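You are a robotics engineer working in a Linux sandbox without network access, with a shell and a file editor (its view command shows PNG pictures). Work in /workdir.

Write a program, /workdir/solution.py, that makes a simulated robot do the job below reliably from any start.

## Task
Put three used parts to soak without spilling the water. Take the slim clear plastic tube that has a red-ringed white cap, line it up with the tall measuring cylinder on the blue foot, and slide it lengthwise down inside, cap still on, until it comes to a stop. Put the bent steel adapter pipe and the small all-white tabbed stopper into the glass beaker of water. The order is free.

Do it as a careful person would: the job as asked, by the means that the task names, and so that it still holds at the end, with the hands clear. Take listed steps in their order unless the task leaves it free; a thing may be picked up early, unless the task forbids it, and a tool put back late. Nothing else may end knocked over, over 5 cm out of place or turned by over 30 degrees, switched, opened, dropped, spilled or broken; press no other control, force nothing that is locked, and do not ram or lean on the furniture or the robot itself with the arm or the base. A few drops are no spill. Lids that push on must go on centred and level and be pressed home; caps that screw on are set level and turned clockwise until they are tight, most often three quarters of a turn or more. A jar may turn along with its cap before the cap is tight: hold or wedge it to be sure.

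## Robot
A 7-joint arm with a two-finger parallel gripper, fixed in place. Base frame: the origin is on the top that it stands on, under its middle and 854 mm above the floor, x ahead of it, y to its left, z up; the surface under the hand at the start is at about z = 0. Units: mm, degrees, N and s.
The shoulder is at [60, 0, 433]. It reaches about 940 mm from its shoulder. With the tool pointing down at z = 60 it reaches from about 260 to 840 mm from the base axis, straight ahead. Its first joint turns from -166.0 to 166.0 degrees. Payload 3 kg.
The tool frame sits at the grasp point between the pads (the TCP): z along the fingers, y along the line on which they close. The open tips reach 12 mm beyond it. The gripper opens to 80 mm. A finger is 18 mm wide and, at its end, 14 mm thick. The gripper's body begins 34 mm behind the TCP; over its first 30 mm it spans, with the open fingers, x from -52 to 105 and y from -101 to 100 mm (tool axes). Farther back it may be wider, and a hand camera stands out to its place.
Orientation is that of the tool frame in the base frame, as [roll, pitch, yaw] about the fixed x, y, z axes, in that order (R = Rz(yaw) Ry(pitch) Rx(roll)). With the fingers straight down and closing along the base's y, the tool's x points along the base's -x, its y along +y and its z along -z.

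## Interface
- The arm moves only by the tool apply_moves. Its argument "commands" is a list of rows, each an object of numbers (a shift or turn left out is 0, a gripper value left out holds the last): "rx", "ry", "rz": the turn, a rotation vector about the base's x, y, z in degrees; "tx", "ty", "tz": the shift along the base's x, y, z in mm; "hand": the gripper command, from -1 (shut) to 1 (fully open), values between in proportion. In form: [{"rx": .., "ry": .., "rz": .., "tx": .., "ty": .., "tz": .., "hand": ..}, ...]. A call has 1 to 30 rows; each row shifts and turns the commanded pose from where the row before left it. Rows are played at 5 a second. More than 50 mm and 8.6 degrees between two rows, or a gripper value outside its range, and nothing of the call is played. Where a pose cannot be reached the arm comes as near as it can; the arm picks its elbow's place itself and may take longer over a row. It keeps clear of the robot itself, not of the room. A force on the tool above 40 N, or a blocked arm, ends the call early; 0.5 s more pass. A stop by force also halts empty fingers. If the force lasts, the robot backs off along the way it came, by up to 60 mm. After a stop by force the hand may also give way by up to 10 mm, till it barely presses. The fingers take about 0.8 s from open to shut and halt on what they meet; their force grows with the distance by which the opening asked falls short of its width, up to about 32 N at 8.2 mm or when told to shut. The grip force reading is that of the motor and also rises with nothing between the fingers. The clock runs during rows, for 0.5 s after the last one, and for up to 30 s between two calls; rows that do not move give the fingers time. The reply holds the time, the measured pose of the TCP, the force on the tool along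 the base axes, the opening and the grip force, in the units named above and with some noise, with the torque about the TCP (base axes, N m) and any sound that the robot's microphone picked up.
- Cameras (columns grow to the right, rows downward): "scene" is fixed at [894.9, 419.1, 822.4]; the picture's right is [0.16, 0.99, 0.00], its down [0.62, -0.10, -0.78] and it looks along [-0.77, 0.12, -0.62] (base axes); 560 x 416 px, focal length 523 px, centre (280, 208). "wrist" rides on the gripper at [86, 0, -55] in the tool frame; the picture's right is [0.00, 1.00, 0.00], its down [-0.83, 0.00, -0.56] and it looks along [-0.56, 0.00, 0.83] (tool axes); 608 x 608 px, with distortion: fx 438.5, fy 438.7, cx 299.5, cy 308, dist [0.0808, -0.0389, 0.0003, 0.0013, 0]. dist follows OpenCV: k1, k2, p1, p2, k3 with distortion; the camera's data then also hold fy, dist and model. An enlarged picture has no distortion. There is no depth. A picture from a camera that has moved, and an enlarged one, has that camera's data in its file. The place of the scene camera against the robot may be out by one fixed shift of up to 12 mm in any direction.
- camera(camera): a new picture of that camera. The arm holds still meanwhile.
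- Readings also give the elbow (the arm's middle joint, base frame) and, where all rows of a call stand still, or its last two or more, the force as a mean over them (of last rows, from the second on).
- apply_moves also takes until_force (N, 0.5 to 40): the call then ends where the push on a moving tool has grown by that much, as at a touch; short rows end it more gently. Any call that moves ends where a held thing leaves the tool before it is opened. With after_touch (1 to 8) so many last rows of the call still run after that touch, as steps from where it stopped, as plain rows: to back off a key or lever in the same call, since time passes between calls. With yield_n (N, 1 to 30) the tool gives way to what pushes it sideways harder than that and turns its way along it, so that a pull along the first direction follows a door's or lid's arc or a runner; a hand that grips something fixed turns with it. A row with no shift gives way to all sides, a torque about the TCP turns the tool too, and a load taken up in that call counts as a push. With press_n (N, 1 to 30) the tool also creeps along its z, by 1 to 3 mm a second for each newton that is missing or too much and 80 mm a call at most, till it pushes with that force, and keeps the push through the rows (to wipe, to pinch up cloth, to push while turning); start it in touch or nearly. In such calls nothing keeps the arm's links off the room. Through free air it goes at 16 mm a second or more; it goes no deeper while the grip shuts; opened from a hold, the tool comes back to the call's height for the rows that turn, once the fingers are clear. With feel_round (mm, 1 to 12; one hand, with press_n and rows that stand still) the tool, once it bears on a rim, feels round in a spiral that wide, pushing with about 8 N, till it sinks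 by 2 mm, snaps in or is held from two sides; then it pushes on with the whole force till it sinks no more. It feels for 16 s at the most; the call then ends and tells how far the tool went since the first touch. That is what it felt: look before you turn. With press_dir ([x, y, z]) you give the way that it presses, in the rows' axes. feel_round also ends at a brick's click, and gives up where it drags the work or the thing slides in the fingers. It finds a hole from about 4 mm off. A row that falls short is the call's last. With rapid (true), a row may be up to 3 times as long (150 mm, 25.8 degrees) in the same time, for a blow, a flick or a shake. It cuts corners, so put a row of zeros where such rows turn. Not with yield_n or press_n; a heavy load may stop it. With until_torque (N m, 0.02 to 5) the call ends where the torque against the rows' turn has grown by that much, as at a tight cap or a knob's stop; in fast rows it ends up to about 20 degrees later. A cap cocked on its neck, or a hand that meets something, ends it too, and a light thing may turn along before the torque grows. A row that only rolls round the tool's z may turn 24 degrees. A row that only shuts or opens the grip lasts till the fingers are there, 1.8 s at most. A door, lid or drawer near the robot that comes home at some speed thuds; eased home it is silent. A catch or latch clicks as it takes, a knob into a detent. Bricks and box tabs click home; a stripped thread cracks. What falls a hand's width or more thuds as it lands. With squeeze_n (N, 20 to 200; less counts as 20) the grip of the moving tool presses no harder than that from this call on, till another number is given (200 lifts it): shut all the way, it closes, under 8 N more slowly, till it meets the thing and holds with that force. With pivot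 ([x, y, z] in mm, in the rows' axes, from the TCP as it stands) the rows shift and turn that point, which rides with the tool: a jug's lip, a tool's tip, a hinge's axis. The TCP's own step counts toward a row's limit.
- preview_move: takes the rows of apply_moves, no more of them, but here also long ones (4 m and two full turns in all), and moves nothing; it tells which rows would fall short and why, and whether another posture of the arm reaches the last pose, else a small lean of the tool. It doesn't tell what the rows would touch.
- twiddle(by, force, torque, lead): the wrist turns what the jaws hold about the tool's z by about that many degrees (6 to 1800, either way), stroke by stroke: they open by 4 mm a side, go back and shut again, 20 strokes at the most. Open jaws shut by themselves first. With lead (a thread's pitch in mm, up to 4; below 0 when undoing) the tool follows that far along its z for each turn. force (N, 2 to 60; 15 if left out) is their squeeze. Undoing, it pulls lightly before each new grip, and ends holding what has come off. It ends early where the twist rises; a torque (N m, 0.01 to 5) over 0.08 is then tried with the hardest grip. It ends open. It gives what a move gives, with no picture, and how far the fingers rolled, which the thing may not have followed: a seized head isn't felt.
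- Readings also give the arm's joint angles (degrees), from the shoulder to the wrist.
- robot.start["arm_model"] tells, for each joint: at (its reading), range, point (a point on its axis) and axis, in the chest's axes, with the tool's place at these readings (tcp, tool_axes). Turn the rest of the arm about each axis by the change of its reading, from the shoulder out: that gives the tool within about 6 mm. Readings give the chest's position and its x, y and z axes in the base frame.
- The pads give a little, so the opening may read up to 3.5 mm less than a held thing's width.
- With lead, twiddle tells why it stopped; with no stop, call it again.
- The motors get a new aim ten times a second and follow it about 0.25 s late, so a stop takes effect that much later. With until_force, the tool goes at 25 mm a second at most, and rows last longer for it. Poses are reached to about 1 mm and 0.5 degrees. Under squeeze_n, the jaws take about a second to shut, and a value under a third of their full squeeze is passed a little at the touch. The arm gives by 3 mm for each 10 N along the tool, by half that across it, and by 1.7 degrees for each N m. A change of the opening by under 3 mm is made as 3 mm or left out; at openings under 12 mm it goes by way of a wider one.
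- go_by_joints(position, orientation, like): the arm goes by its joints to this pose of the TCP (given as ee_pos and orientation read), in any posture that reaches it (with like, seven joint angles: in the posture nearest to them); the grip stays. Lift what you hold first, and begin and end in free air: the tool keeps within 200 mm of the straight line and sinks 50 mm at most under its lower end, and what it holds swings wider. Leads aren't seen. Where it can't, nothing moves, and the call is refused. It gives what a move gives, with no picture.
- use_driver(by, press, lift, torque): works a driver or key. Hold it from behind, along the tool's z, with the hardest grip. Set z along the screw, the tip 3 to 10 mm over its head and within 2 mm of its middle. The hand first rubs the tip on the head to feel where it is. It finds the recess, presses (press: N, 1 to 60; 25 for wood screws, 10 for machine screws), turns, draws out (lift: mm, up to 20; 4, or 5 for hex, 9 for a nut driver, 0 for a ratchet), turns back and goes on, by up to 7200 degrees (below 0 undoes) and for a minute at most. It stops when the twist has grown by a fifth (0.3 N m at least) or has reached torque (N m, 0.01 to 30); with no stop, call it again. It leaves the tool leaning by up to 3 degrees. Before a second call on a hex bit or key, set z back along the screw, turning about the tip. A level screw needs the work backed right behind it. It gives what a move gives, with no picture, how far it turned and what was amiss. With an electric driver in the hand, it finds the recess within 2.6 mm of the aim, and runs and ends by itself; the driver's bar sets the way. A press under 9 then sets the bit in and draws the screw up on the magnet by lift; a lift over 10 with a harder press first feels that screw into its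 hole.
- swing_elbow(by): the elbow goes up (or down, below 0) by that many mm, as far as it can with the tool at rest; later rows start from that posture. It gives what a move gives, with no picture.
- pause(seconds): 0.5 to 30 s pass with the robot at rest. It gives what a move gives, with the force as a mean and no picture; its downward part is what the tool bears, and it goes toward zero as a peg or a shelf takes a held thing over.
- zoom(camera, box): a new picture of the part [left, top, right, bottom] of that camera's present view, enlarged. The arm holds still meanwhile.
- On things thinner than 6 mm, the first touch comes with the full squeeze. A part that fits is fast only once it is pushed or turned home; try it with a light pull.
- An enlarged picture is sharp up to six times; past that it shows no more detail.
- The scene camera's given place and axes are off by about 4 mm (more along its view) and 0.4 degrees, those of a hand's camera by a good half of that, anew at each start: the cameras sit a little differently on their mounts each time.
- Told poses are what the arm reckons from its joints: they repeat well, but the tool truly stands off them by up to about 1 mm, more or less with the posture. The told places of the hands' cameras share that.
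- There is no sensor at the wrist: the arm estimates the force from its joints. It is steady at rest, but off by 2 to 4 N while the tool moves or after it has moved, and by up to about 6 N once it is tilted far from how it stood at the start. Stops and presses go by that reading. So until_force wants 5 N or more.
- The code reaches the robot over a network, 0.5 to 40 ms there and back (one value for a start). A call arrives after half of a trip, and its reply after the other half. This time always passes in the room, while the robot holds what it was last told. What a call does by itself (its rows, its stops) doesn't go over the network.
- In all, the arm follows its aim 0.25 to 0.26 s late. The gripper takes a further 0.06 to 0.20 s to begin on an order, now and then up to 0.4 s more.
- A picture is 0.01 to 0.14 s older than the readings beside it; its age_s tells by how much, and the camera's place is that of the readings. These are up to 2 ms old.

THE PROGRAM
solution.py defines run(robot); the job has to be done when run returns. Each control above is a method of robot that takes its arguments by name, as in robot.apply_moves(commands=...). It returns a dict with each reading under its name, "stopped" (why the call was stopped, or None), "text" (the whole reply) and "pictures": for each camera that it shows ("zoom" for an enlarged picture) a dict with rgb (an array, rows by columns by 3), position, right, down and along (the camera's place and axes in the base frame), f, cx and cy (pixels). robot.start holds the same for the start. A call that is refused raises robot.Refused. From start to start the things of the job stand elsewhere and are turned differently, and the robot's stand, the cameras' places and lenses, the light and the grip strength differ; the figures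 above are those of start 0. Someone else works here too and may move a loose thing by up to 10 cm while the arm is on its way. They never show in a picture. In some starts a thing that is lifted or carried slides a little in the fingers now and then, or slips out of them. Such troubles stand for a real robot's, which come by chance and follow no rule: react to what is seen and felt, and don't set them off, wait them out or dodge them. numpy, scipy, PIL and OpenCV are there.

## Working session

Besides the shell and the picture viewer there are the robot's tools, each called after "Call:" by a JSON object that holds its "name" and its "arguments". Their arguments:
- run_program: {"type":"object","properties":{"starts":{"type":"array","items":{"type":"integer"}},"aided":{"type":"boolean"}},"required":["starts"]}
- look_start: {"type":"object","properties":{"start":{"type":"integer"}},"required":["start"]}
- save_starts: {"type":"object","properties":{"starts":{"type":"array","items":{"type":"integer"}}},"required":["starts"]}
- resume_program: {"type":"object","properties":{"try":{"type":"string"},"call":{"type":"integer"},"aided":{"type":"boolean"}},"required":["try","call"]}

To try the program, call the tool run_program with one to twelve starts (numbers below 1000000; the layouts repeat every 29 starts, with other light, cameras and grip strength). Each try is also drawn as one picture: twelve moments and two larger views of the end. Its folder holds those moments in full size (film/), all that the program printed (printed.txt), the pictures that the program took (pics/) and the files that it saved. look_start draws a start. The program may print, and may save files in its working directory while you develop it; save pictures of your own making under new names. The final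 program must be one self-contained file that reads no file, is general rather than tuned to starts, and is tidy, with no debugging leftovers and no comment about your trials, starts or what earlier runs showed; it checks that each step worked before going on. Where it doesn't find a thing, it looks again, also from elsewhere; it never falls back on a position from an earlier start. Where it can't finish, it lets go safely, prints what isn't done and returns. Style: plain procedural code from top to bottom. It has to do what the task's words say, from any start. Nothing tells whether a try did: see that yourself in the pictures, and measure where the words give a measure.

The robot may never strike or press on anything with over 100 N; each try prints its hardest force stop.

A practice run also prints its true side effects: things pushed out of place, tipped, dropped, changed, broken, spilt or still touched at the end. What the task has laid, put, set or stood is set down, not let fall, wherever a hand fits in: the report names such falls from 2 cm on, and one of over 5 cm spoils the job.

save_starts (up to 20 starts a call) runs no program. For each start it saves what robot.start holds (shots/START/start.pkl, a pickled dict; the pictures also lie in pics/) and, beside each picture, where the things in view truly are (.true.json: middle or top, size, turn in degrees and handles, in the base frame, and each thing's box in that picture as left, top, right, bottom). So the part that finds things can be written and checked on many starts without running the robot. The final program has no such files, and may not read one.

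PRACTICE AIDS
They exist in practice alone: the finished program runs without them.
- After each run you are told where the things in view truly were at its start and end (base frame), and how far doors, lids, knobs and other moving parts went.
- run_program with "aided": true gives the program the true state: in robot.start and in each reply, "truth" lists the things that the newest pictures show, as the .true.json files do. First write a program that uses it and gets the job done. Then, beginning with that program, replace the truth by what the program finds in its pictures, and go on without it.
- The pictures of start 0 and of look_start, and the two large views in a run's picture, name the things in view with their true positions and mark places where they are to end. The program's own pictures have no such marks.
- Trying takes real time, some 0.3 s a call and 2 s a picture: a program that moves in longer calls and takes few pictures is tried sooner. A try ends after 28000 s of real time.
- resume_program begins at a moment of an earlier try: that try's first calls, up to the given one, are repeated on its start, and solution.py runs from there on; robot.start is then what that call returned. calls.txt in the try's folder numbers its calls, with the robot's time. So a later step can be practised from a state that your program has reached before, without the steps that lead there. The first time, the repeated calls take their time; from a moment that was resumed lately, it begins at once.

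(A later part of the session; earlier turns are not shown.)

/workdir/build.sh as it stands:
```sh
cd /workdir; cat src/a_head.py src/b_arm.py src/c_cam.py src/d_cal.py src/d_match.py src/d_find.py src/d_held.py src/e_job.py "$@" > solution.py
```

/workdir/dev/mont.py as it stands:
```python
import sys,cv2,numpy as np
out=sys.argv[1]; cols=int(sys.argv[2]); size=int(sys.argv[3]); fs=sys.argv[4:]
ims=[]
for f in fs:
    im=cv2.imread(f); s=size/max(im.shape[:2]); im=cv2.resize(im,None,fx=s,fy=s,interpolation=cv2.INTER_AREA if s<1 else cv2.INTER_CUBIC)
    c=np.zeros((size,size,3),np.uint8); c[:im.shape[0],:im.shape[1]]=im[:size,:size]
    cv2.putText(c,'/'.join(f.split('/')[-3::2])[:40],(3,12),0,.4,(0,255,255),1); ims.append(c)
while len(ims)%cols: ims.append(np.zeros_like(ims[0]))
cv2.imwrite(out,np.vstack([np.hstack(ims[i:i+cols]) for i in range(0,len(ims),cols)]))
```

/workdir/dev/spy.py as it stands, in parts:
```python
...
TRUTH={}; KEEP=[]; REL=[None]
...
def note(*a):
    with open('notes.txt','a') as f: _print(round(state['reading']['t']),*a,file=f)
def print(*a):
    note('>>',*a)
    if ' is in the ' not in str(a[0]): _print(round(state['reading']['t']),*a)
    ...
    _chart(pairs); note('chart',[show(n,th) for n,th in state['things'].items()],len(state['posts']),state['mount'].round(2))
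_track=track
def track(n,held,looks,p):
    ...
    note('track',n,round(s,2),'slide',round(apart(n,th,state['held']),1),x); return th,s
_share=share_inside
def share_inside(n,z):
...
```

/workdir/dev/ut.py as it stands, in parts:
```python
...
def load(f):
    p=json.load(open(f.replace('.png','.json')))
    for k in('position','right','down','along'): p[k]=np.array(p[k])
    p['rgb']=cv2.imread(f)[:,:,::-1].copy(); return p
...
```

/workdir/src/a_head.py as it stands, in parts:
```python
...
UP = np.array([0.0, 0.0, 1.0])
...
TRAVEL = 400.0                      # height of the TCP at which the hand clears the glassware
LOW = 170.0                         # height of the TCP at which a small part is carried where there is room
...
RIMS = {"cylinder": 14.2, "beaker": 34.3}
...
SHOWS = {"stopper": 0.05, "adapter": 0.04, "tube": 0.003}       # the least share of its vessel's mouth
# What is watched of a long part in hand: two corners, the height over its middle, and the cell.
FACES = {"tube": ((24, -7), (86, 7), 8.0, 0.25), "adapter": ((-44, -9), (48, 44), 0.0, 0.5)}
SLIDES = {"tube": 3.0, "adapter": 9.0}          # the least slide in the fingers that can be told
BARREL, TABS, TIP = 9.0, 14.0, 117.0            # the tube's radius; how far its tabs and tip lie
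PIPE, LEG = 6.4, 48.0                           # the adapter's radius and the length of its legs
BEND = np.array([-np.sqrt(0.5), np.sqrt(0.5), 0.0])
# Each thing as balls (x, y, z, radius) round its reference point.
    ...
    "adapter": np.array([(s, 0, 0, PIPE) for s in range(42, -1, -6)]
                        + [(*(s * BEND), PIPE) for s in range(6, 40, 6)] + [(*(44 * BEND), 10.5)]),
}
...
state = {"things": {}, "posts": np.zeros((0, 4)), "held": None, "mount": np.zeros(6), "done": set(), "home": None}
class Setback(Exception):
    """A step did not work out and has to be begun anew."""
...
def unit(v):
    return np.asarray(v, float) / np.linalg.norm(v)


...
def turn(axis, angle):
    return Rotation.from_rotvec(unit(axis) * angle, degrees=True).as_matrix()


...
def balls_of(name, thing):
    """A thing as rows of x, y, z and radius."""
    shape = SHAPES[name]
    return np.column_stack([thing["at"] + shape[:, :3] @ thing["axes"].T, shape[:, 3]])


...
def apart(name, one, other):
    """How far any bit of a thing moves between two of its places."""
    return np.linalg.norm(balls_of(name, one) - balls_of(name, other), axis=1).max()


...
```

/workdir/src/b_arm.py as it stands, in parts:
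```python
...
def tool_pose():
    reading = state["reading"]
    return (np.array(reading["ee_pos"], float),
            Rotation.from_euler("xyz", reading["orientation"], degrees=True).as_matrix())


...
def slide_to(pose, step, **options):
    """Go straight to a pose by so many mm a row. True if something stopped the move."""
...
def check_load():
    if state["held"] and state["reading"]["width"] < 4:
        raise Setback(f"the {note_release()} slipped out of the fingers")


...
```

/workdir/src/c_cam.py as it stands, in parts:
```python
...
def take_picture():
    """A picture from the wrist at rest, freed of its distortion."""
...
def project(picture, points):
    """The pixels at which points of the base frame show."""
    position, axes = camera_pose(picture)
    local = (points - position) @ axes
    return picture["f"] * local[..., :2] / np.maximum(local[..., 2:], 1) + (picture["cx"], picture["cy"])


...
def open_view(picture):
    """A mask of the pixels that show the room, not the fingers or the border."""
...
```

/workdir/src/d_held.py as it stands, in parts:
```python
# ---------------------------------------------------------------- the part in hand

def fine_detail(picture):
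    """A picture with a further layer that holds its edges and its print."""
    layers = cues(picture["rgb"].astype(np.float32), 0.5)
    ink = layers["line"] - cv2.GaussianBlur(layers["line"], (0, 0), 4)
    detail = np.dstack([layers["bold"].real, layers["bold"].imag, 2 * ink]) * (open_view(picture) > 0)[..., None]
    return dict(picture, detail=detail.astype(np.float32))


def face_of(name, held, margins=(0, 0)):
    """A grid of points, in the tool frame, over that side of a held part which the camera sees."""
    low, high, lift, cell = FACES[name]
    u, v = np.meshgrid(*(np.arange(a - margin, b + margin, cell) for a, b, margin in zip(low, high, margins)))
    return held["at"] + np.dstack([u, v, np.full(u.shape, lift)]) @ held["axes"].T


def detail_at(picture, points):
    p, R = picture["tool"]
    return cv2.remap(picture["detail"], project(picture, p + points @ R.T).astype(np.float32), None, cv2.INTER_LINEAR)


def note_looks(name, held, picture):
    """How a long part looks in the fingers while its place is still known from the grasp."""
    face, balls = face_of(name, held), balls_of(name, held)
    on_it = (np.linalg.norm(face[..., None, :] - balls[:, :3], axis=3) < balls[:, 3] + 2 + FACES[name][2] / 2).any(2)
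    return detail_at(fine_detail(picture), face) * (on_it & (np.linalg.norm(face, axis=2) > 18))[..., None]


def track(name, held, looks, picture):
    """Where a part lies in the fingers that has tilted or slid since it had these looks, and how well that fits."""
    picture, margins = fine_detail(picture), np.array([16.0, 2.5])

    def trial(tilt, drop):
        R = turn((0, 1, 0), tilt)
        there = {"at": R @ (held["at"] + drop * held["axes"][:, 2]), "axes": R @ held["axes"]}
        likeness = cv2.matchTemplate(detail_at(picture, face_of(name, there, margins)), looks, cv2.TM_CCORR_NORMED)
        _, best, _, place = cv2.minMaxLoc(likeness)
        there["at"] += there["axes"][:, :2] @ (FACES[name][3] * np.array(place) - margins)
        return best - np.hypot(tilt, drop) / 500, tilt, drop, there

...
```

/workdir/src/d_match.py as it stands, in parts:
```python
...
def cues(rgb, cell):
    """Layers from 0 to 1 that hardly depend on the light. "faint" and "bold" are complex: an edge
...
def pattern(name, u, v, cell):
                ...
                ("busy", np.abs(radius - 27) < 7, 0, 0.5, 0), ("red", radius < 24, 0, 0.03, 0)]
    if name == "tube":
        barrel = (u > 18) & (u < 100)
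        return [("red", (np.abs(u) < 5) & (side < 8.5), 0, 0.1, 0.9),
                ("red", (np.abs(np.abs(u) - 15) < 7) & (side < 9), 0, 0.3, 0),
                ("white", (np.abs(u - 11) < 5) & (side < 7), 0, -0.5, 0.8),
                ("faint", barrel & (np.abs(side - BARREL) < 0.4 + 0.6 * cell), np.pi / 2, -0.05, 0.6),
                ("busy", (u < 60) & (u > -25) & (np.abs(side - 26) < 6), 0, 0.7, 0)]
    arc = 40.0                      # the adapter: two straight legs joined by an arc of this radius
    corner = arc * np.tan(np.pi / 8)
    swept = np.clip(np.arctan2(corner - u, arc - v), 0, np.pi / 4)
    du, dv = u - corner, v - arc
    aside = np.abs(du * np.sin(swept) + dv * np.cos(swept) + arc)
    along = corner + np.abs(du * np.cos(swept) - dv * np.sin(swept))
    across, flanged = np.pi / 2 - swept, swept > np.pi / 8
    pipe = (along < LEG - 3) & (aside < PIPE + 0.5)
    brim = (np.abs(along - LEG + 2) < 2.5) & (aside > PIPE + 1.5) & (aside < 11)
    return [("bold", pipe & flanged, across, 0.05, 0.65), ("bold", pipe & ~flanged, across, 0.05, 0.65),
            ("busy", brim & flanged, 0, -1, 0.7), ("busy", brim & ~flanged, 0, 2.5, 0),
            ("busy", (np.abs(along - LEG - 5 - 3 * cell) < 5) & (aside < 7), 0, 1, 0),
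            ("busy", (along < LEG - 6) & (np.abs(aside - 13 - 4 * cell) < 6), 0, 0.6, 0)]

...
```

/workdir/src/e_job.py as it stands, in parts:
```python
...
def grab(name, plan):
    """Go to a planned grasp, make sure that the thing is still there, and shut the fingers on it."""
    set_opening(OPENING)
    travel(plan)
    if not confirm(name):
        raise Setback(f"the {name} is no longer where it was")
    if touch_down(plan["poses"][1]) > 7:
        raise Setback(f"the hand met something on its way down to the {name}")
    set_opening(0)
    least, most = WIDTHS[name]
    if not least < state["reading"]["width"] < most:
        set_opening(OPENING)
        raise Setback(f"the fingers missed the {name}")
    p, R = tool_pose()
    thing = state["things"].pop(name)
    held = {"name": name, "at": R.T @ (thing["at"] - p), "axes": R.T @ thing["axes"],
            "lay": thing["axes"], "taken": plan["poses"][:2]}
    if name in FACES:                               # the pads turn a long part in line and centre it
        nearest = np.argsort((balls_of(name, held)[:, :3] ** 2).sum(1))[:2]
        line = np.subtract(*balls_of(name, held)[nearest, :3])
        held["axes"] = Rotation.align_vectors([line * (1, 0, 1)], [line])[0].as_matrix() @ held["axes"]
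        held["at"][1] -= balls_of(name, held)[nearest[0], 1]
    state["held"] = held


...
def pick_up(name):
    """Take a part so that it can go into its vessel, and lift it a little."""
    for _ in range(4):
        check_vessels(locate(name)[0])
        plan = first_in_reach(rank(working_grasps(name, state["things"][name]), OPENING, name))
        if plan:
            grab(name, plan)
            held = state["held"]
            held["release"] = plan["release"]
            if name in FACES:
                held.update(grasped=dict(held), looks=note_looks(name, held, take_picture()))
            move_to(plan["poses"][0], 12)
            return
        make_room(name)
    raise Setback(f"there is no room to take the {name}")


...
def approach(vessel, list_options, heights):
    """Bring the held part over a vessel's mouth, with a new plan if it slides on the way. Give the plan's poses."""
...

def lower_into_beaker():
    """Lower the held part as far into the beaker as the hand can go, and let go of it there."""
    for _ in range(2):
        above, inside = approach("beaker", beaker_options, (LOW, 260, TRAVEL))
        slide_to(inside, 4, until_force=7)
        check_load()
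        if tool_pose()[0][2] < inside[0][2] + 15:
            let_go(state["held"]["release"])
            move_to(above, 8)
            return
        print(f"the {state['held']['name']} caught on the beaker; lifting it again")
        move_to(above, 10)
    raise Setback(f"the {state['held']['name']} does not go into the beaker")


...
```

View /tmp/m.png

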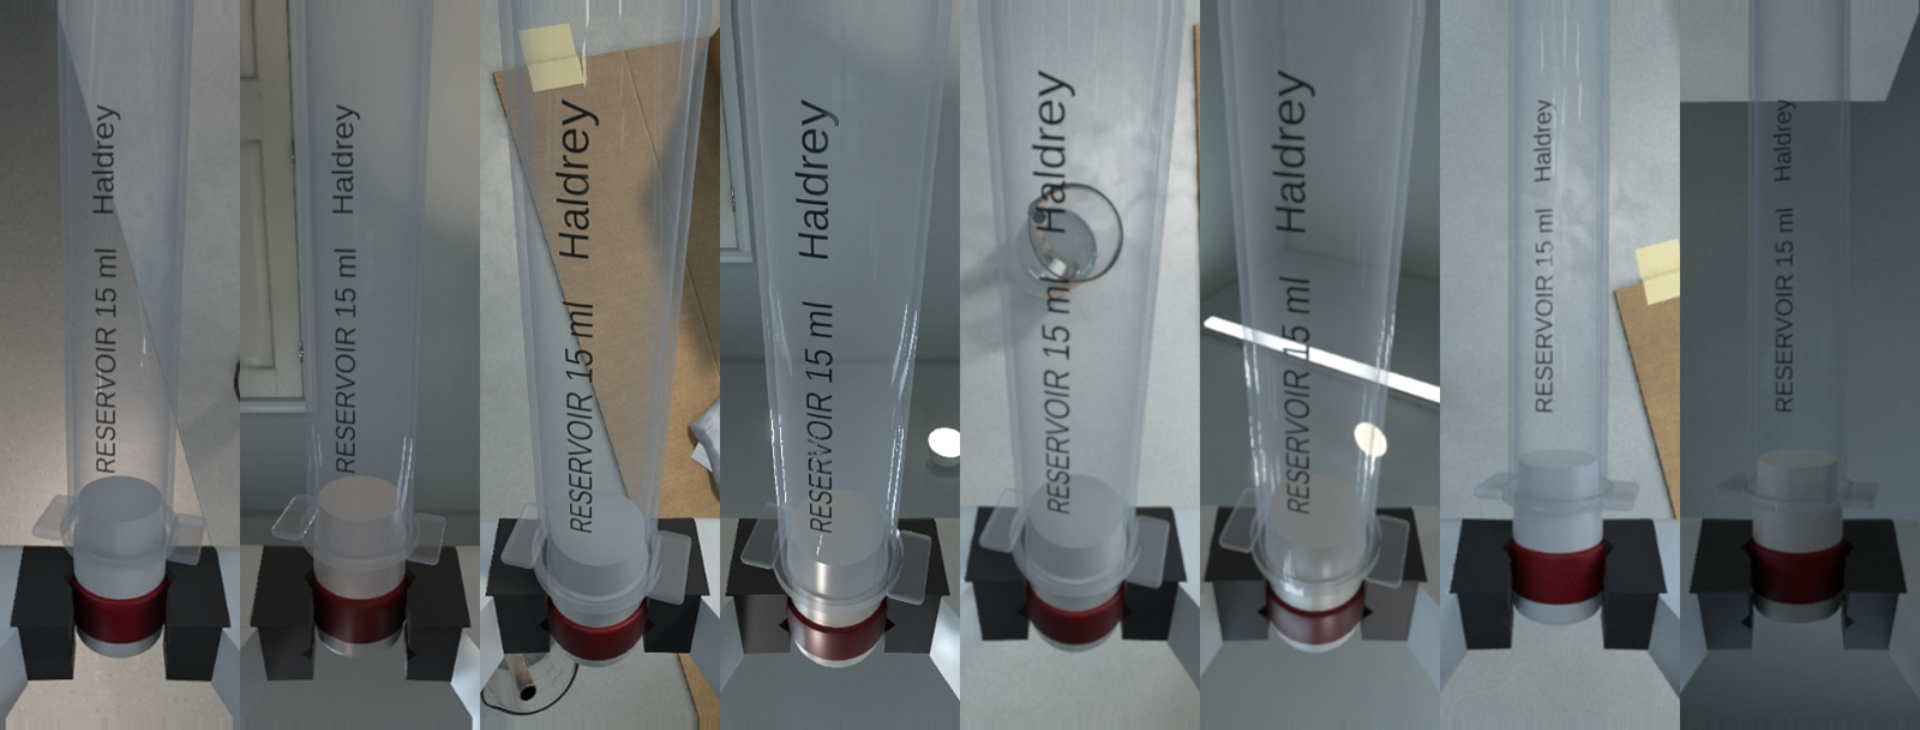

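```bash
cd /workdir; python3 - <<'E'
import json,glob,collections
c=collections.defaultdict(list)
for s in range(29):
    seen={}
    for f in glob.glob(f'shots/{s}/pics/*.true.json'):
        d=json.load(open(f)); d=d if isinstance(d,list) else d.get('things',d)
        for t in d:
            if 'centre' in t: seen[t['name']]=t
    for n in ('plastic reservoir tube','red-ringed cap','bent steel adapter','white tabbed stopper'):
        if n in seen: c[n].append((seen[n]['centre'][2],seen[n].get('tilt')))
for n in c: print(n,collections.Counter(c[n]))
E
python3 - <<'E'
import re
s=open('/workdir/src/d_held.py').read()
new='''# ---------------------------------------------------------------- the part in hand

def fine_detail(picture):
    """A picture with a further layer that holds its edges and its print."""
    layers = cues(picture["rgb"].astype(np.float32), 0.5)
    ink = layers["line"] - cv2.GaussianBlur(layers["line"], (0, 0), 4)
    detail = np.dstack([layers["bold"].real, layers["bold"].imag, 2 * ink]) * (open_view(picture) > 0)[..., None]
    return dict(picture, detail=detail.astype(np.float32))


def barrel_detail(picture, held, margins=(0, 0)):
    """The detail on that side of the held tube's barrel which the camera sees, in cells of 0.25 mm."""
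    u, v = np.meshgrid(np.arange(24 - margins[0], 86 + margins[0], 0.25), np.arange(-7 - margins[1], 7 + margins[1], 0.25))
    p, R = picture["tool"]
    points = p + (held["at"] + np.dstack([u, v, np.full(u.shape, BARREL - 1)]) @ held["axes"].T) @ R.T
    return cv2.remap(picture["detail"], project(picture, points).astype(np.float32), None, cv2.INTER_LINEAR)


def track_tube(held, picture):
    """Where the tube lies in the fingers, told by the looks that it had at the grasp, and how well that fits."""
    picture, margins = fine_detail(picture), np.array([16.0, 2.5])

    def trial(tilt, drop):
        R = turn((0, 1, 0), tilt)
        there = {"at": R @ (held["at"] + drop * held["axes"][:, 2]), "axes": R @ held["axes"]}
        likeness = cv2.matchTemplate(barrel_detail(picture, there, margins), held["looks"], cv2.TM_CCORR_NORMED)
        _, best, _, place = cv2.minMaxLoc(likeness)
        there["at"] += there["axes"][:, :2] @ (0.25 * np.array(place) - margins)
        return best - np.hypot(tilt, drop) / 500, tilt, drop, there

    best = trial(0, 0)
    if best[0] < 0.7:
        for tilts, drops, step in ((45, 16, (3, 2)), (3, 3, (1, 1)), (0.8, 0.8, (0.4, 0.4))):
            changes = product(np.arange(-tilts, tilts + 0.1, step[0]), np.arange(-drops, drops + 0.1, step[1]))
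            best = max([trial(best[1] + tilt, best[2] + drop) for tilt, drop in changes], key=lambda tried: tried[0])
    return best[3], best[0]


def adapter_strokes(side):
    """The starts and the ends of short strokes along the edges that show on one side of the adapter."""
    length = np.arange(1 - LEG, LEG - 5, 1.5)[:, None]
    swept = np.clip(length / ARC + np.pi / 8, 0, np.pi / 4)
    way, normal = np.hstack([-np.cos(swept), np.sin(swept), 0 * swept]), np.hstack([np.sin(swept), np.cos(swept), 0 * swept])
    middle = (ARC * np.tan(np.pi / 8), ARC, 0) - ARC * normal + (length - ARC * (swept - np.pi / 8)) * way
    half = np.radians(np.arange(0, 181, 10))[:, None]
    lines = [middle + PIPE * normal, middle - PIPE * normal]
    for centre, radius, across in (((LEG, 0, 0), PIPE, normal[0]), (LEG * BEND, FLANGE, normal[-1]),
                                   ((LEG - 3.5) * BEND, FLANGE, normal[-1])):
        lines.append(centre + radius * (np.cos(half) * across + side * np.sin(half) * UP))
    return np.vstack([line[:-1] for line in lines]), np.vstack([line[1:] for line in lines])


def track_adapter(held, picture):
    """Where the adapter lies in the fingers, told by its outline, and how well that fits."""
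    edges = cues(picture["rgb"].astype(np.float32), 0.5)["faint"] * (open_view(picture) > 0)
    edges = np.dstack([edges.real, edges.imag]).astype(np.float32)
    strokes = adapter_strokes(-np.sign(held["axes"][2, 2]))
    p, R = picture["tool"]

    def places(moves):                              # a move is a shift along its own axes and a turn about the TCP
        turns = Rotation.from_rotvec(moves[:, 3:], degrees=True)
        return turns.apply(held["at"] + moves[:, :3] @ held["axes"].T), turns.as_matrix() @ held["axes"]

    def fits(moves, blur):
        at, axes = places(moves)
        starts, ends = (project(picture, p + (at[:, None] + ends @ axes.transpose(0, 2, 1)) @ R.T) for ends in strokes)
        seen = cv2.remap(cv2.GaussianBlur(edges, (0, 0), blur), np.float32(starts + ends) / 2, None, cv2.INTER_LINEAR)
        agreement = -(seen @ (1, 1j) * np.exp(-2j * np.angle((ends - starts) @ (1, 1j)))).real
        return agreement.mean(1) - np.linalg.norm(moves / (300, 60, 200, 300, 500, 100), axis=1)

    moves = np.array(list(product(range(-16, 17, 2), [0], range(-12, 13, 2), [0], range(-45, 46, 3), [0.0])))
    moves = moves[np.argsort(-fits(moves, 2.5))[:40]]
    chance = np.random.default_rng(0)
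    for size in np.linspace(1, 0.3, 8):
        tries = moves[:, None] + size * chance.normal(size=(40, 60, 6)) * (1.2, 0.6, 1.2, 2, 2, 0.7)
        tries[:, 0] = moves
        scores = fits(tries.reshape(-1, 6), 1.0).reshape(40, 60)
        moves = tries[range(40), scores.argmax(1)]
    at, axes = places(moves[[scores.max(1).argmax()]])
    return {"at": at[0], "axes": axes[0]}, scores.max()


def measure_held():
    """Bring the place of a long part in the fingers up to date; tell how far it has slid since last time."""
    held = state["held"]
    name = held["name"]
    if name not in SLIDES:
        return 0
    there, fit = (track_tube if name == "tube" else track_adapter)(held["grasped"], take_picture())
    if fit < FITS[name]:
        raise Setback(f"the {name} has shifted too far in the fingers")
    slide = apart(name, there, held)
    if slide < SLIDES[name]:
        return 0
    print(f"the {name} has slid by {slide:.0f} mm in the fingers")
    held.update(there)
    return slide


'''
open('/workdir/src/d_held.py','w').write(new)
a=open('/workdir/src/a_head.py').read()
a=a.replace('''# What is watched of a long part in hand: two corners, the height over its middle, and the cell.
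FACES = {"tube": ((24, -7), (86, 7), 8.0, 0.25), "adapter": ((-44, -9), (48, 44), 0.0, 0.5)}
SLIDES = {"tube": 3.0, "adapter": 9.0}          # the least slide in the fingers that can be told
''','''SLIDES = {"tube": 3.0, "adapter": 8.0}          # the least slide in the fingers that can be told
FITS = {"tube": 0.25, "adapter": 0.17}          # the least score of a part that is seen in the fingers
''').replace('''PIPE, LEG = 6.4, 48.0                           # the adapter's radius and the length of its legs
''','''PIPE, FLANGE, ARC, LEG = 6.4, 10.5, 40.0, 48.0  # the adapter's radii and the length of its legs
''').replace("[(*(44 * BEND), 10.5)]","[(*(44 * BEND), FLANGE)]")
open('/workdir/src/a_head.py','w').write(a)
m=open('/workdir/src/d_match.py').read()
m=m.replace('''    arc = 40.0                      # the adapter: two straight legs joined by an arc of this radius
    corner = arc * np.tan(np.pi / 8)
    swept = np.clip(np.arctan2(corner - u, arc - v), 0, np.pi / 4)
    du, dv = u - corner, v - arc
    aside = np.abs(du * np.sin(swept) + dv * np.cos(swept) + arc)
''','''    corner = ARC * np.tan(np.pi / 8)                # the adapter: two straight legs joined by an arc
    swept = np.clip(np.arctan2(corner - u, ARC - v), 0, np.pi / 4)
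    du, dv = u - corner, v - ARC
    aside = np.abs(du * np.sin(swept) + dv * np.cos(swept) + ARC)
''')
open('/workdir/src/d_match.py','w').write(m)
E
cat > /tmp/vC.py <<'E'
def note_looks(*a): pass
def track(n,H,l,p): return track_adapter(H,p)
E
python3 dev/e_ad.py /tmp/vC.py
```

```text
plastic reservoir tube Counter({(9.0, 90): 29})
bent steel adapter Counter({(5.0, 92): 29})
white tabbed stopper Counter({(6.0, 0): 29})
s/009_start0 |0.45 true0 e1 s3 |0.46 true1 e2 s3 0.8s
s/009_start1 |0.39 true0 e3 s3 |0.43 true0 e2 s3 0.8s
/009_start17 |0.32 true0 e1 s3 |0.32 true1 e4 s4 0.7s
s/009_start3 |0.42 true0 e4 s6 |0.44 true1 e4 s7 0.7s
/010_start35 |0.47 true0 e3 s6 |0.37 true1 e2 s4 0.8s
/010_start41 |0.48 true0 e1 s3 |0.43 true0 e3 s5 0.8s
/010_start44 |0.44 true0 e3 s3 |0.41 true2 e4 s3 0.8s
/010_start55 |0.35 true0 e3 s8 |0.40 true1 e5 s7 0.8s
011_start100 |0.49 true0 e2 s3 |0.44 true1 e2 s3 0.7s
011_start101 |0.48 true0 e6 s7 |0.41 true0 e6 s7 0.8s
011_start103 |0.47 true0 e1 s2 |0.48 true1 e1 s2 0.8s
011_start105 |0.48 true0 e2 s3 |0.46 true1 e3 s3 0.8s
011_start106 |0.50 true0 e2 s2 |0.46 true1 e2 s2 0.9s
011_start107 |0.42 true0 e3 s4 |0.41 true1 e5 s5 0.8s
011_start108 |0.45 true0 e3 s4 |0.45 true1 e2 s3 0.8s
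011_start109 |0.48 true0 e3 s4 |0.48 true3 e2 s6 0.8s
011_start110 |0.48 true0 e1 s2 |0.34 true1 e3 s6 0.8s
011_start112 |0.39 true0 e3 s5 |0.41 true2 e5 s5 0.8s
s/012_start0 |0.45 true0 e0 s1 |0.47 true0 e0 s2 |0.50 true0 e1 s4 |0.46 true4 e1 s9 |0.47 true3 e1 s8 |0.49 true4 e1 s9 |0.48 true9 e1 s16 |0.51 true8 e1 s16 |0.50 true9 e1 s17 |0.44 true12 e2 s31 |0.42 true12 e2 s31 |0.42 true12 e1 s32 0.7s
/012_start13 |0.49 true1 e2 s4 |0.50 true0 e2 s3 |0.47 true0 e1 s2 |0.48 true3 e2 s8 |0.50 true3 e2 s5 |0.46 true3 e1 s6 |0.50 true8 e2 s15 |0.47 true7 e2 s15 |0.46 true7 e2 s15 |0.34 true10 e1 s26 |0.37 true11 e2 s27 |0.39 true11 e1 s27 0.8s
```

```bash
cd /workdir; python3 - <<'E'
s=open('src/e_job.py').read()
s=s.replace('''    if name in FACES:                               # the pads''','''    if name in SLIDES:                              # the pads''')
s=s.replace('''            held["release"] = plan["release"]
            if name in FACES:
                held.update(grasped=dict(held), looks=note_looks(name, held, take_picture()))
''','''            held.update(release=plan["release"], grasped=dict(held))
            if name == "tube":
                held["grasped"]["looks"] = barrel_detail(fine_detail(take_picture()), held)
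''')
s=s.replace('''def lower_into_beaker():
    """Lower the held part as far into the beaker as the hand can go, and let go of it there."""
    for _ in range(2):
        above, inside = approach("beaker", beaker_options, (LOW, 260, TRAVEL))
        slide_to(inside, 4, until_force=7)
        check_load()
        if tool_pose()[0][2] < inside[0][2] + 15:
''','''def dips_into_beaker():
    """Is the lowest bit of the held part within the beaker?"""
    measure_held()
    p, R = tool_pose()
    balls = balls_of(state["held"]["name"], state["held"])
    lowest = min(p + balls[:, :3] @ R.T - state["things"]["beaker"]["at"], key=lambda ball: ball[2])
    return lowest[2] < 8 and np.linalg.norm(lowest[:2]) < RIMS["beaker"] - 2


def lower_into_beaker():
    """Lower the held part as far into the beaker as the hand can go, and let go of it there."""
    for _ in range(2):
        above, inside = approach("beaker", beaker_options, (LOW, 260, TRAVEL))
        slide_to(inside, 4, until_force=7)
        check_load()
        if tool_pose()[0][2] < inside[0][2] + 15 and dips_into_beaker():
''')
open('src/e_job.py','w').write(s)
s=open('dev/spy.py').read()
i=s.index('_track=track'); j=s.index('_share=share_inside')
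s=s[:i]+'''_tt=track_tube
def track_tube(held,p):
    th,s=_tt(held,p); x=''
    if 'cap' in TRUTH:
        P,R=p['tool']; c=np.array(TRUTH['tube']['centre']); k=np.array(TRUTH['cap']['centre']); ax=R.T@unit(c-k); ring=R.T@(c-P)-65*ax
        x=[(h['at']+105*h['axes'][:,0]-ring-105*ax).round(1) for h in (th,state['held'])]
    note('track tube',round(s,2),'slide',round(apart('tube',th,state['held']),1),x); return th,s
_ta=track_adapter
def track_adapter(held,p):
    th,s=_ta(held,p); note('track adapter',round(s,2),'slide',round(apart('adapter',th,state['held']),1)); return th,s
'''+s[j:]
open('dev/spy.py','w').write(s)
E
grep -n FACES src/*; bash build.sh dev/spy.py; python3 -c "import solution"
```

```text
(no output)
```

Call:
{"name": "run_program", "arguments": {"starts": [112,28,13,35], "aided": true}}

```text
start 112: the program ran to its end; ended at 312 s after 245 calls; force stops 0; side effects: none; picture: runs/015_start112/film.png
truly, at the start (base frame, mm): plastic reservoir tube middle [366.0, 497.0, 9.0], turned -135.0 degrees; measuring cylinder middle [368.0, 832.0, 121.0], turned 16.0 degrees; white tabbed stopper middle [337.0, 689.0, 6.0], turned -134.0 degrees; lab beaker middle [179.0, 481.0, 44.0], turned -125.0 degrees; bent steel adapter middle [68.0, 359.0, 5.0], turned -135.0 degrees; front carton flap middle [591.0, 455.0, 314.0], turned to 104.0 degrees (shut 0.0, open 180.0); back carton flap middle [639.0, 408.0, 314.0], turned to 104.0 degrees (shut 0.0, open 180.0)
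truly, at the end (base frame, mm): plastic reservoir tube middle [369.0, 832.0, 196.0], turned -135.0 degrees; measuring cylinder middle [368.0, 832.0, 121.0], turned 16.0 degrees; lab beaker middle [179.0, 481.0, 44.0], turned -125.0 degrees; bent steel adapter middle [173.0, 482.0, 42.0], turned 85.0 degrees; red-ringed cap middle [369.0, 832.0, 255.0], turned -135.0 degrees; front carton flap middle [591.0, 455.0, 314.0], turned to 104.0 degrees (shut 0.0, open 180.0)
truly, parts that move: front carton flap turns from 0 (shut) to 180 (open) degrees: 104 at the start, 104 to 104 on the way, 104 at the end; back carton flap turns from 0 (shut) to 180 (open) degrees: 104 at the start, 104 to 104 on the way, 104 at the end; valve knob turns from 0 (shut) to 180 (open) degrees: -0 at the start, -0 to -0 on the way, -0 at the end
212 there is no way to the cylinder's mouth
213 a move fell short (None)
214 a move fell short (None)

start 28: the program ran to its end; ended at 929 s after 749 calls; force stops 0; side effects: stopper is still touched; picture: runs/015_start28/film.png
truly, at the start (base frame, mm): plastic reservoir tube middle [366.0, 497.0, 9.0], turned -135.0 degrees; measuring cylinder middle [251.0, 788.0, 121.0], turned -81.0 degrees; white tabbed stopper middle [8.0, 518.0, 6.0], turned 88.0 degrees; lab beaker middle [143.0, 557.0, 44.0], turned -31.0 degrees; bent steel adapter middle [68.0, 359.0, 5.0], turned -135.0 degrees
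truly, at the end (base frame, mm): plastic reservoir tube middle [315.0, 429.0, 9.0], turned -131.0 degrees; measuring cylinder middle [251.0, 788.0, 121.0], turned -81.0 degrees; white tabbed stopper middle [292.0, 501.0, 395.0], turned 47.0 degrees; lab beaker middle [143.0, 557.0, 44.0], turned -31.0 degrees; bent steel adapter middle [-39.0, 322.0, 5.0], turned -174.0 degrees; front carton flap middle [592.0, 455.0, 314.0], turned to 104.0 degrees (shut 0.0, open 180.0); back carton flap middle [639.0, 408.0, 314.0], turned to 104.0 degrees (shut 0.0, open 180.0); red-ringed cap middle [270.0, 468.0, 9.0], turned -131.0 degrees; small zip bag middle [311.0, 324.0, 6.0]; tall carton middle [615.0, 431.0, 150.0], turned -135.0 degrees; wide glass flask middle [390.0, 264.0, 31.0], turned -126.0 degrees; long-port rubber valve middle [203.0, 255.0, 15.0], turned 145.0 degrees; narrow glass flask middle [436.0, 296.0, 21.0], turned -130.0 degrees
truly, parts that move: front carton flap turns from 0 (shut) to 180 (open) degrees: 104 at the start, 104 to 104 on the way, 104 at the end; back carton flap turns from 0 (shut) to 180 (open) degrees: 104 at the start, 104 to 104 on the way, 104 at the end; valve knob turns from 0 (shut) to 180 (open) degrees: -0 at the start, -0 to -0 on the way, -0 at the end
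 400.6]
397 the fingers missed the tube
400 MOVED stopper [326.0, 545.0, 7.0] 42.0 -> [326.0, 544.0, 397.0] 42.0 14 apply_moves tool [314.2, 535.4, 400.3]
426 the fingers missed the tube
429 MOVED stopper [321.0, 538.0, 8.0] 43.0 -> [320.0, 537.0, 397.0] 43.0 14 apply_moves tool [309.2, 528.0, 400.5]
455 the fingers missed the tube
458 MOVED stopper [317.0, 528.0, 7.0] 44.0 -> [317.0, 528.0, 396.0] 44.0 14 apply_moves tool [305.7, 518.4, 400.2]
483 the fingers missed the tube
486 MOVED stopper [312.0, 518.0, 7.0] 45.0 -> [312.0, 519.0, 396.0] 45.0 14 apply_moves tool [300.9, 509.4, 399.8]
497 searching the bench for the stopper
530 found the stopper at another place
539 the stopper is no longer where it was
557 the stopper is no longer where it was
574 the stopper is no longer where it was
591 the stopper is no longer where it was
608 the stopper is no longer where it was
646 the fingers missed the adapter
649 MOVED stopper [33.0, 376.0, 13.0] 30.0 -> [33.0, 374.0, 394.0] 30.0 39 apply_moves tool [18.9, 369.4, 397.4]
676 the fingers missed the adapter
679 MOVED stopper [26.0, 373.0, 13.0] 22.0 -> [26.0, 372.0, 393.0] 22.0 39 apply_moves tool [11.2, 368.6, 396.4]
705 the fingers missed the adapter
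708 MOVED stopper [17.0, 370.0, 13.0] 15.0 -> [18.0, 368.0, 393.0] 16.0 38 apply_moves tool [3.3, 366.2, 395.8]
735 the fingers missed the adapter
738 MOVED stopper [7.0, 367.0, 13.0] 15.0 -> [7.0, 365.0, 393.0] 15.0 39 apply_moves tool [-7.6, 364.0, 395.8]
764 the fingers missed the adapter
767 MOVED stopper [-3.0, 362.0, 13.0] 9.0 -> [-3.0, 360.0, 393.0] 9.0 38 apply_moves tool [-17.2, 360.3, 396.4]
799 the fingers missed the tube
802 MOVED stopper [307.0, 511.0, 7.0] 46.0 -> [307.0, 511.0, 396.0] 46.0 13 apply_moves tool [296.1, 501.4, 399.6]
829 the fingers missed the tube
832 MOVED stopper [300.0, 504.0, 11.0] 45.0 -> [299.0, 504.0, 398.0] 46.0 13 apply_moves tool [289.1, 494.1, 401.1]
861 the fingers missed the tube
864 MOVED stopper [293.0, 499.0, 12.0] 46.0 -> [292.0, 499.0, 398.0] 46.0 13 apply_moves tool [282.1, 489.1, 401.1]
891 the fingers missed the tube
894 MOVED stopper [286.0, 493.0, 12.0] 46.0 -> [286.0, 494.0, 398.0] 46.0 13 apply_moves tool [275.8, 483.9, 400.6]
922 the fingers missed the tube
925 MOVED stopper [279.0, 488.0, 10.0] 47.0 -> [280.0, 487.0, 396.0] 47.0 14 apply_moves tool [269.9, 477.5, 398.9]
929 not done: the stopper is not in the beaker
929 not done: the adapter is not in the beaker
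929 not done: the tube is not in the cylinder

start 13: the program ran to its end; ended at 390 s after 335 calls; force stops 0; side effects: none; picture: runs/015_start13/film.png
truly, at the start (base frame, mm): plastic reservoir tube middle [610.0, 142.0, 9.0], turned 180.0 degrees; measuring cylinder middle [734.0, 224.0, 121.0], turned 162.0 degrees; white tabbed stopper middle [433.0, 325.0, 6.0], turned 91.0 degrees; lab beaker middle [307.0, 454.0, 44.0], turned -91.0 degrees; bent steel adapter middle [302.0, 255.0, 5.0], turned 180.0 degrees
truly, at the end (base frame, mm): plastic reservoir tube middle [735.0, 225.0, 196.0], turned 165.0 degrees; measuring cylinder middle [734.0, 224.0, 121.0], turned 162.0 degrees; white tabbed stopper middle [-109.0, 178.0, 4.0], turned -82.0 degrees; lab beaker middle [307.0, 454.0, 44.0], turned -91.0 degrees; bent steel adapter middle [309.0, 456.0, 42.0], turned -10.0 degrees; red-ringed cap middle [735.0, 225.0, 255.0], turned 165.0 degrees; front carton flap middle [740.0, -47.0, 314.0], turned to 104.0 degrees (shut 0.0, open 180.0)
truly, parts that move: front carton flap turns from 0 (shut) to 180 (open) degrees: 104 at the start, 104 to 104 on the way, 104 at the end; back carton flap turns from 0 (shut) to 180 (open) degrees: 104 at the start, 104 to 104 on the way, 104 at the end; valve knob turns from 0 (shut) to 180 (open) degrees: -0 at the start, -0 to -0 on the way, -0 at the end
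108 the stopper is not in the beaker
117 searching the bench for the stopper
143 searching the bench for the stopper
173 the stopper is nowhere to be seen
248 moving the tube to where it can be taken properly
353 searching the bench for the stopper
386 searching the bench for the stopper
386 the stopper is nowhere to be seen
390 not done: the stopper is not in the beaker

start 35: the program ran to its end; ended at 401 s after 298 calls; force stops 0; side effects: none; picture: runs/015_start35/film.png
truly, at the start (base frame, mm): plastic reservoir tube middle [366.0, 497.0, 9.0], turned -135.0 degrees; measuring cylinder middle [252.0, 596.0, 121.0], turned 42.0 degrees; white tabbed stopper middle [345.0, 791.0, 6.0], turned 64.0 degrees; lab beaker middle [113.0, 511.0, 44.0], turned 164.0 degrees; bent steel adapter middle [68.0, 359.0, 5.0], turned -135.0 degrees; back carton flap middle [639.0, 408.0, 314.0], turned to 104.0 degrees (shut 0.0, open 180.0); front carton flap middle [591.0, 455.0, 314.0], turned to 104.0 degrees (shut 0.0, open 180.0)
truly, at the end (base frame, mm): plastic reservoir tube middle [252.0, 598.0, 196.0], turned -90.0 degrees; measuring cylinder middle [252.0, 598.0, 121.0], turned 42.0 degrees; white tabbed stopper middle [91.0, 507.0, 30.0], turned -9.0 degrees; lab beaker middle [113.0, 511.0, 44.0], turned 163.0 degrees; bent steel adapter middle [112.0, 511.0, 42.0], turned -12.0 degrees; red-ringed cap middle [252.0, 598.0, 255.0], turned -90.0 degrees; front carton flap middle [591.0, 455.0, 314.0], turned to 104.0 degrees (shut 0.0, open 180.0)
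truly, parts that move: back carton flap turns from 0 (shut) to 180 (open) degrees: 104 at the start, 104 to 104 on the way, 104 at the end; front carton flap turns from 0 (shut) to 180 (open) degrees: 104 at the start, 104 to 104 on the way, 104 at the end; valve knob turns from 0 (shut) to 180 (open) degrees: -0 at the start, -0 to -0 on the way, -0 at the end
75 standing the cylinder aside to get at the stopper
106 moving the stopper to where it can be taken properly
225 moving the adapter to where it can be taken properly
```

```bash
cd /workdir; head -30 runs/015_start28/notes.txt; echo; head -32 runs/015_start13/notes.txt | tail -27; ls runs/015_start28/pics | grep png | head -24 | tr '\n' ' '; sed -n 58,85p runs/015_start28/calls.txt | cut -c1-200
```

```text
0 plan 1 cost 79 gap -2 end [-36. 493. 563.] z [ 0.49 -0.05 -0.87] h 532
9 plan 1 cost 61 gap 2 end [232. 473. 564.] z [-0.49  0.03 -0.87] h 563
17 plan 1 cost 4 gap 60 end [348. 412. 563.] z [ 0.31 -0.39 -0.87] h 563
24 plan 1 cost 4 gap 60 end [519. 205. 564.] z [-0.32  0.38 -0.87] h 563
33 plan 1 cost 4 gap 60 end [556.  79. 563.] z [-0.06 -0.49 -0.87] h 564
41 chart ['cylinder 0.78 [-1. -2.]', 'beaker 0.45 [-1. -3.]', 'stopper 1.23 [0. 0.]', 'adapter 0.42 [-2.8  1.2]', 'tube 0.54 [-0. -1.]'] 405 [-0.14 -0.58  2.77  0.1   0.09 -0.19]
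61 plan 1 cost 60 gap 60 end [-24. 543. 357.] z [ 0.44 -0.35 -0.83] h 460
68 fit stopper 0.92 [-1.2 -1.2] rough 1.2 cam z 450
68 plan 2 cost 5 gap 38 end [  7. 517.  10.] z [ 0. -0. -1.] h 400
77 fit stopper 0.58 [-1.5 -1.2] rough 0.92 cam z 132
84 plan 1 cost 37 gap 60 end [ 97. 529. 192.] z [ 0.52 -0.35 -0.78] h 181
90 fit beaker 0.87 [-0.4 -3. ] rough 0.77 cam z 280
90 plan 2 cost 78 gap 60 end [143. 554.  90.] z [ 0.  0. -1.] h 181
106 plan 1 cost 57 gap 60 end [102. 559. 357.] z [ 0.56 -0.08 -0.83] h 378
110 fit beaker 1.33 [-0.4 -1.9] rough 0.46 cam z 450
110 share stopper 0.0 [110.0, 590.0, 355.0]
110 >> the stopper is not in the beaker
110 plan 1 cost 56 gap 60 end [101. 559. 357.] z [ 0.56 -0.08 -0.83] h 357
111 fit stopper 0.15 [  1.8 -14.8] rough 0.06 cam z 450
111 plan none
111 plan none
111 plan 1 cost 59 gap 60 end [216. 764. 357.] z [ 0.48  0.29 -0.83] h 357
116 fit cylinder 1.43 [-1.  -0.9] rough 0.61 cam z 449
116 plan none
116 plan none
116 plan none
116 plan none
116 plan none
116 plan none
116 plan none

41 chart ['cylinder 0.84 [0. 0.]', 'beaker 0.39 [ 1. -2.]', 'stopper 1.18 [1. 1.]', 'adapter 0.40 [-3.4 10.5]', 'tube 0.43 [ 2. -1.]'] 108 [ 1.   -0.58 -0.17 -0.23 -0.12  0.06]
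60 plan 1 cost 58 gap 60 end [436. 366. 357.] z [-0.04 -0.56 -0.83] h 460
64 fit stopper 0.94 [-0.2  0.2] rough 1.26 cam z 450
64 plan 2 cost 5 gap 43 end [433. 325.  10.] z [-0. -0. -1.] h 400
73 fit stopper 1.01 [1.  0.5] rough 0.94 cam z 134
80 plan 1 cost 38 gap 60 end [258. 444. 192.] z [ 0.36 -0.51 -0.78] h 181
88 fit beaker 1.34 [ 0.1 -3.2] rough 0.95 cam z 280
88 plan 2 cost 76 gap 60 end [307. 451.  88.] z [ 0.  0. -1.] h 181
104 plan 1 cost 58 gap 60 end [272. 469. 357.] z [ 0.49 -0.27 -0.83] h 379
108 fit beaker 1.50 [ 0.4 -2.1] rough 0.68 cam z 450
108 share stopper 0.0 [260.0, 442.0, 353.0]
108 >> the stopper is not in the beaker
108 plan 1 cost 56 gap 60 end [273. 470. 357.] z [ 0.49 -0.27 -0.83] h 357
110 fit stopper 0.12 [ 51.4 -22.5] rough 0.08 cam z 450
110 plan 1 cost 57 gap 36 end [ 32. 430. 357.] z [ 0.56 -0.01 -0.83] h 357
114 fit stopper 0.00 [ 35.7 -15.2] rough 0.0 cam z 450
114 plan 1 cost 57 gap 38 end [ 85. 405. 357.] z [ 0.56 -0.09 -0.83] h 357
117 fit stopper 0.00 [ 39.7 -20.2] rough 0.0 cam z 450
117 >> searching the bench for the stopper
117 plan 1 cost 9 gap 23 end [-35. 492. 563.] z [ 0.49 -0.05 -0.87] h 482
120 MOVED stopper [17.0, 422.0, 377.0] -173.0 -> [-109.0, 178.0, 4.0] -82.0 73 apply_moves tool [-36.0, 492.7, 563.2]
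121 plan 1 cost 10 gap 24 end [231. 473. 564.] z [-0.49  0.03 -0.87] h 563
127 plan 1 cost 4 gap 60 end [348. 411. 563.] z [ 0.31 -0.39 -0.87] h 563
132 plan 1 cost 4 gap 60 end [519. 205. 564.] z [-0.32  0.38 -0.87] h 563
138 plan 1 cost 4 gap 60 end [555.  78. 563.] z [-0.06 -0.49 -0.87] h 564
143 >> searching the bench for the stopper
143 plan 1 cost 1 gap 60 end [476. 147. 473.] z [ 0.02 -0.5  -0.87] h 518
000_scene.png 000_wrist.png 006_wrist.png 009_wrist.png 015_wrist.png 019_wrist.png 024_wrist.png 028_wrist.png 035_wrist.png 038_wrist.png 045_wrist.png 049_wrist.png 058_wrist.png 059_zoom.png 068_wrist.png 080_wrist.png 081_zoom.png 100_wrist.png 101_zoom.png 104_wrist.png 105_zoom.png 111_wrist.png 112_zoom.png 120_wrist.png 58 76.7 s camera
59 78.1 s apply_moves
60 80.8 s apply_moves
61 82.6 s apply_moves
62 84.3 s apply_moves
63 85.1 s preview_move
64 86.4 s apply_moves
65 87.9 s apply_moves
66 89.4 s apply_moves
67 90.4 s pause
68 90.4 s camera
69 90.4 s zoom
70 91.0 s preview_move
71 92.7 s apply_moves
72 94.4 s apply_moves
73 95.3 s apply_moves
74 96.0 s apply_moves
75 96.9 s apply_moves
76 99.2 s apply_moves
77 100.3 s apply_moves
78 101.8 s apply_moves
79 104.3 s apply_moves
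80 105.8 s apply_moves
81 106.2 s preview_move
82 107.5 s apply_moves
83 108.8 s apply_moves
84 109.8 s pause
85 109.8 s camera
```

```bash
cd /workdir; P=runs/015_start28/pics; Q=runs/015_start13/pics; ls $Q | grep png | sed -n 13,24p | tr '\n' ' '; python3 dev/mont.py /tmp/m.png 3 520 $P/068_wrist.png $P/080_wrist.png $P/100_wrist.png $(ls $Q/*wrist.png | sed -n 13,15p)
```

```text
055_wrist.png 056_zoom.png 066_wrist.png 078_wrist.png 079_zoom.png 099_wrist.png 100_zoom.png 103_wrist.png 104_zoom.png 110_wrist.png 111_zoom.png 116_wrist.png 
```

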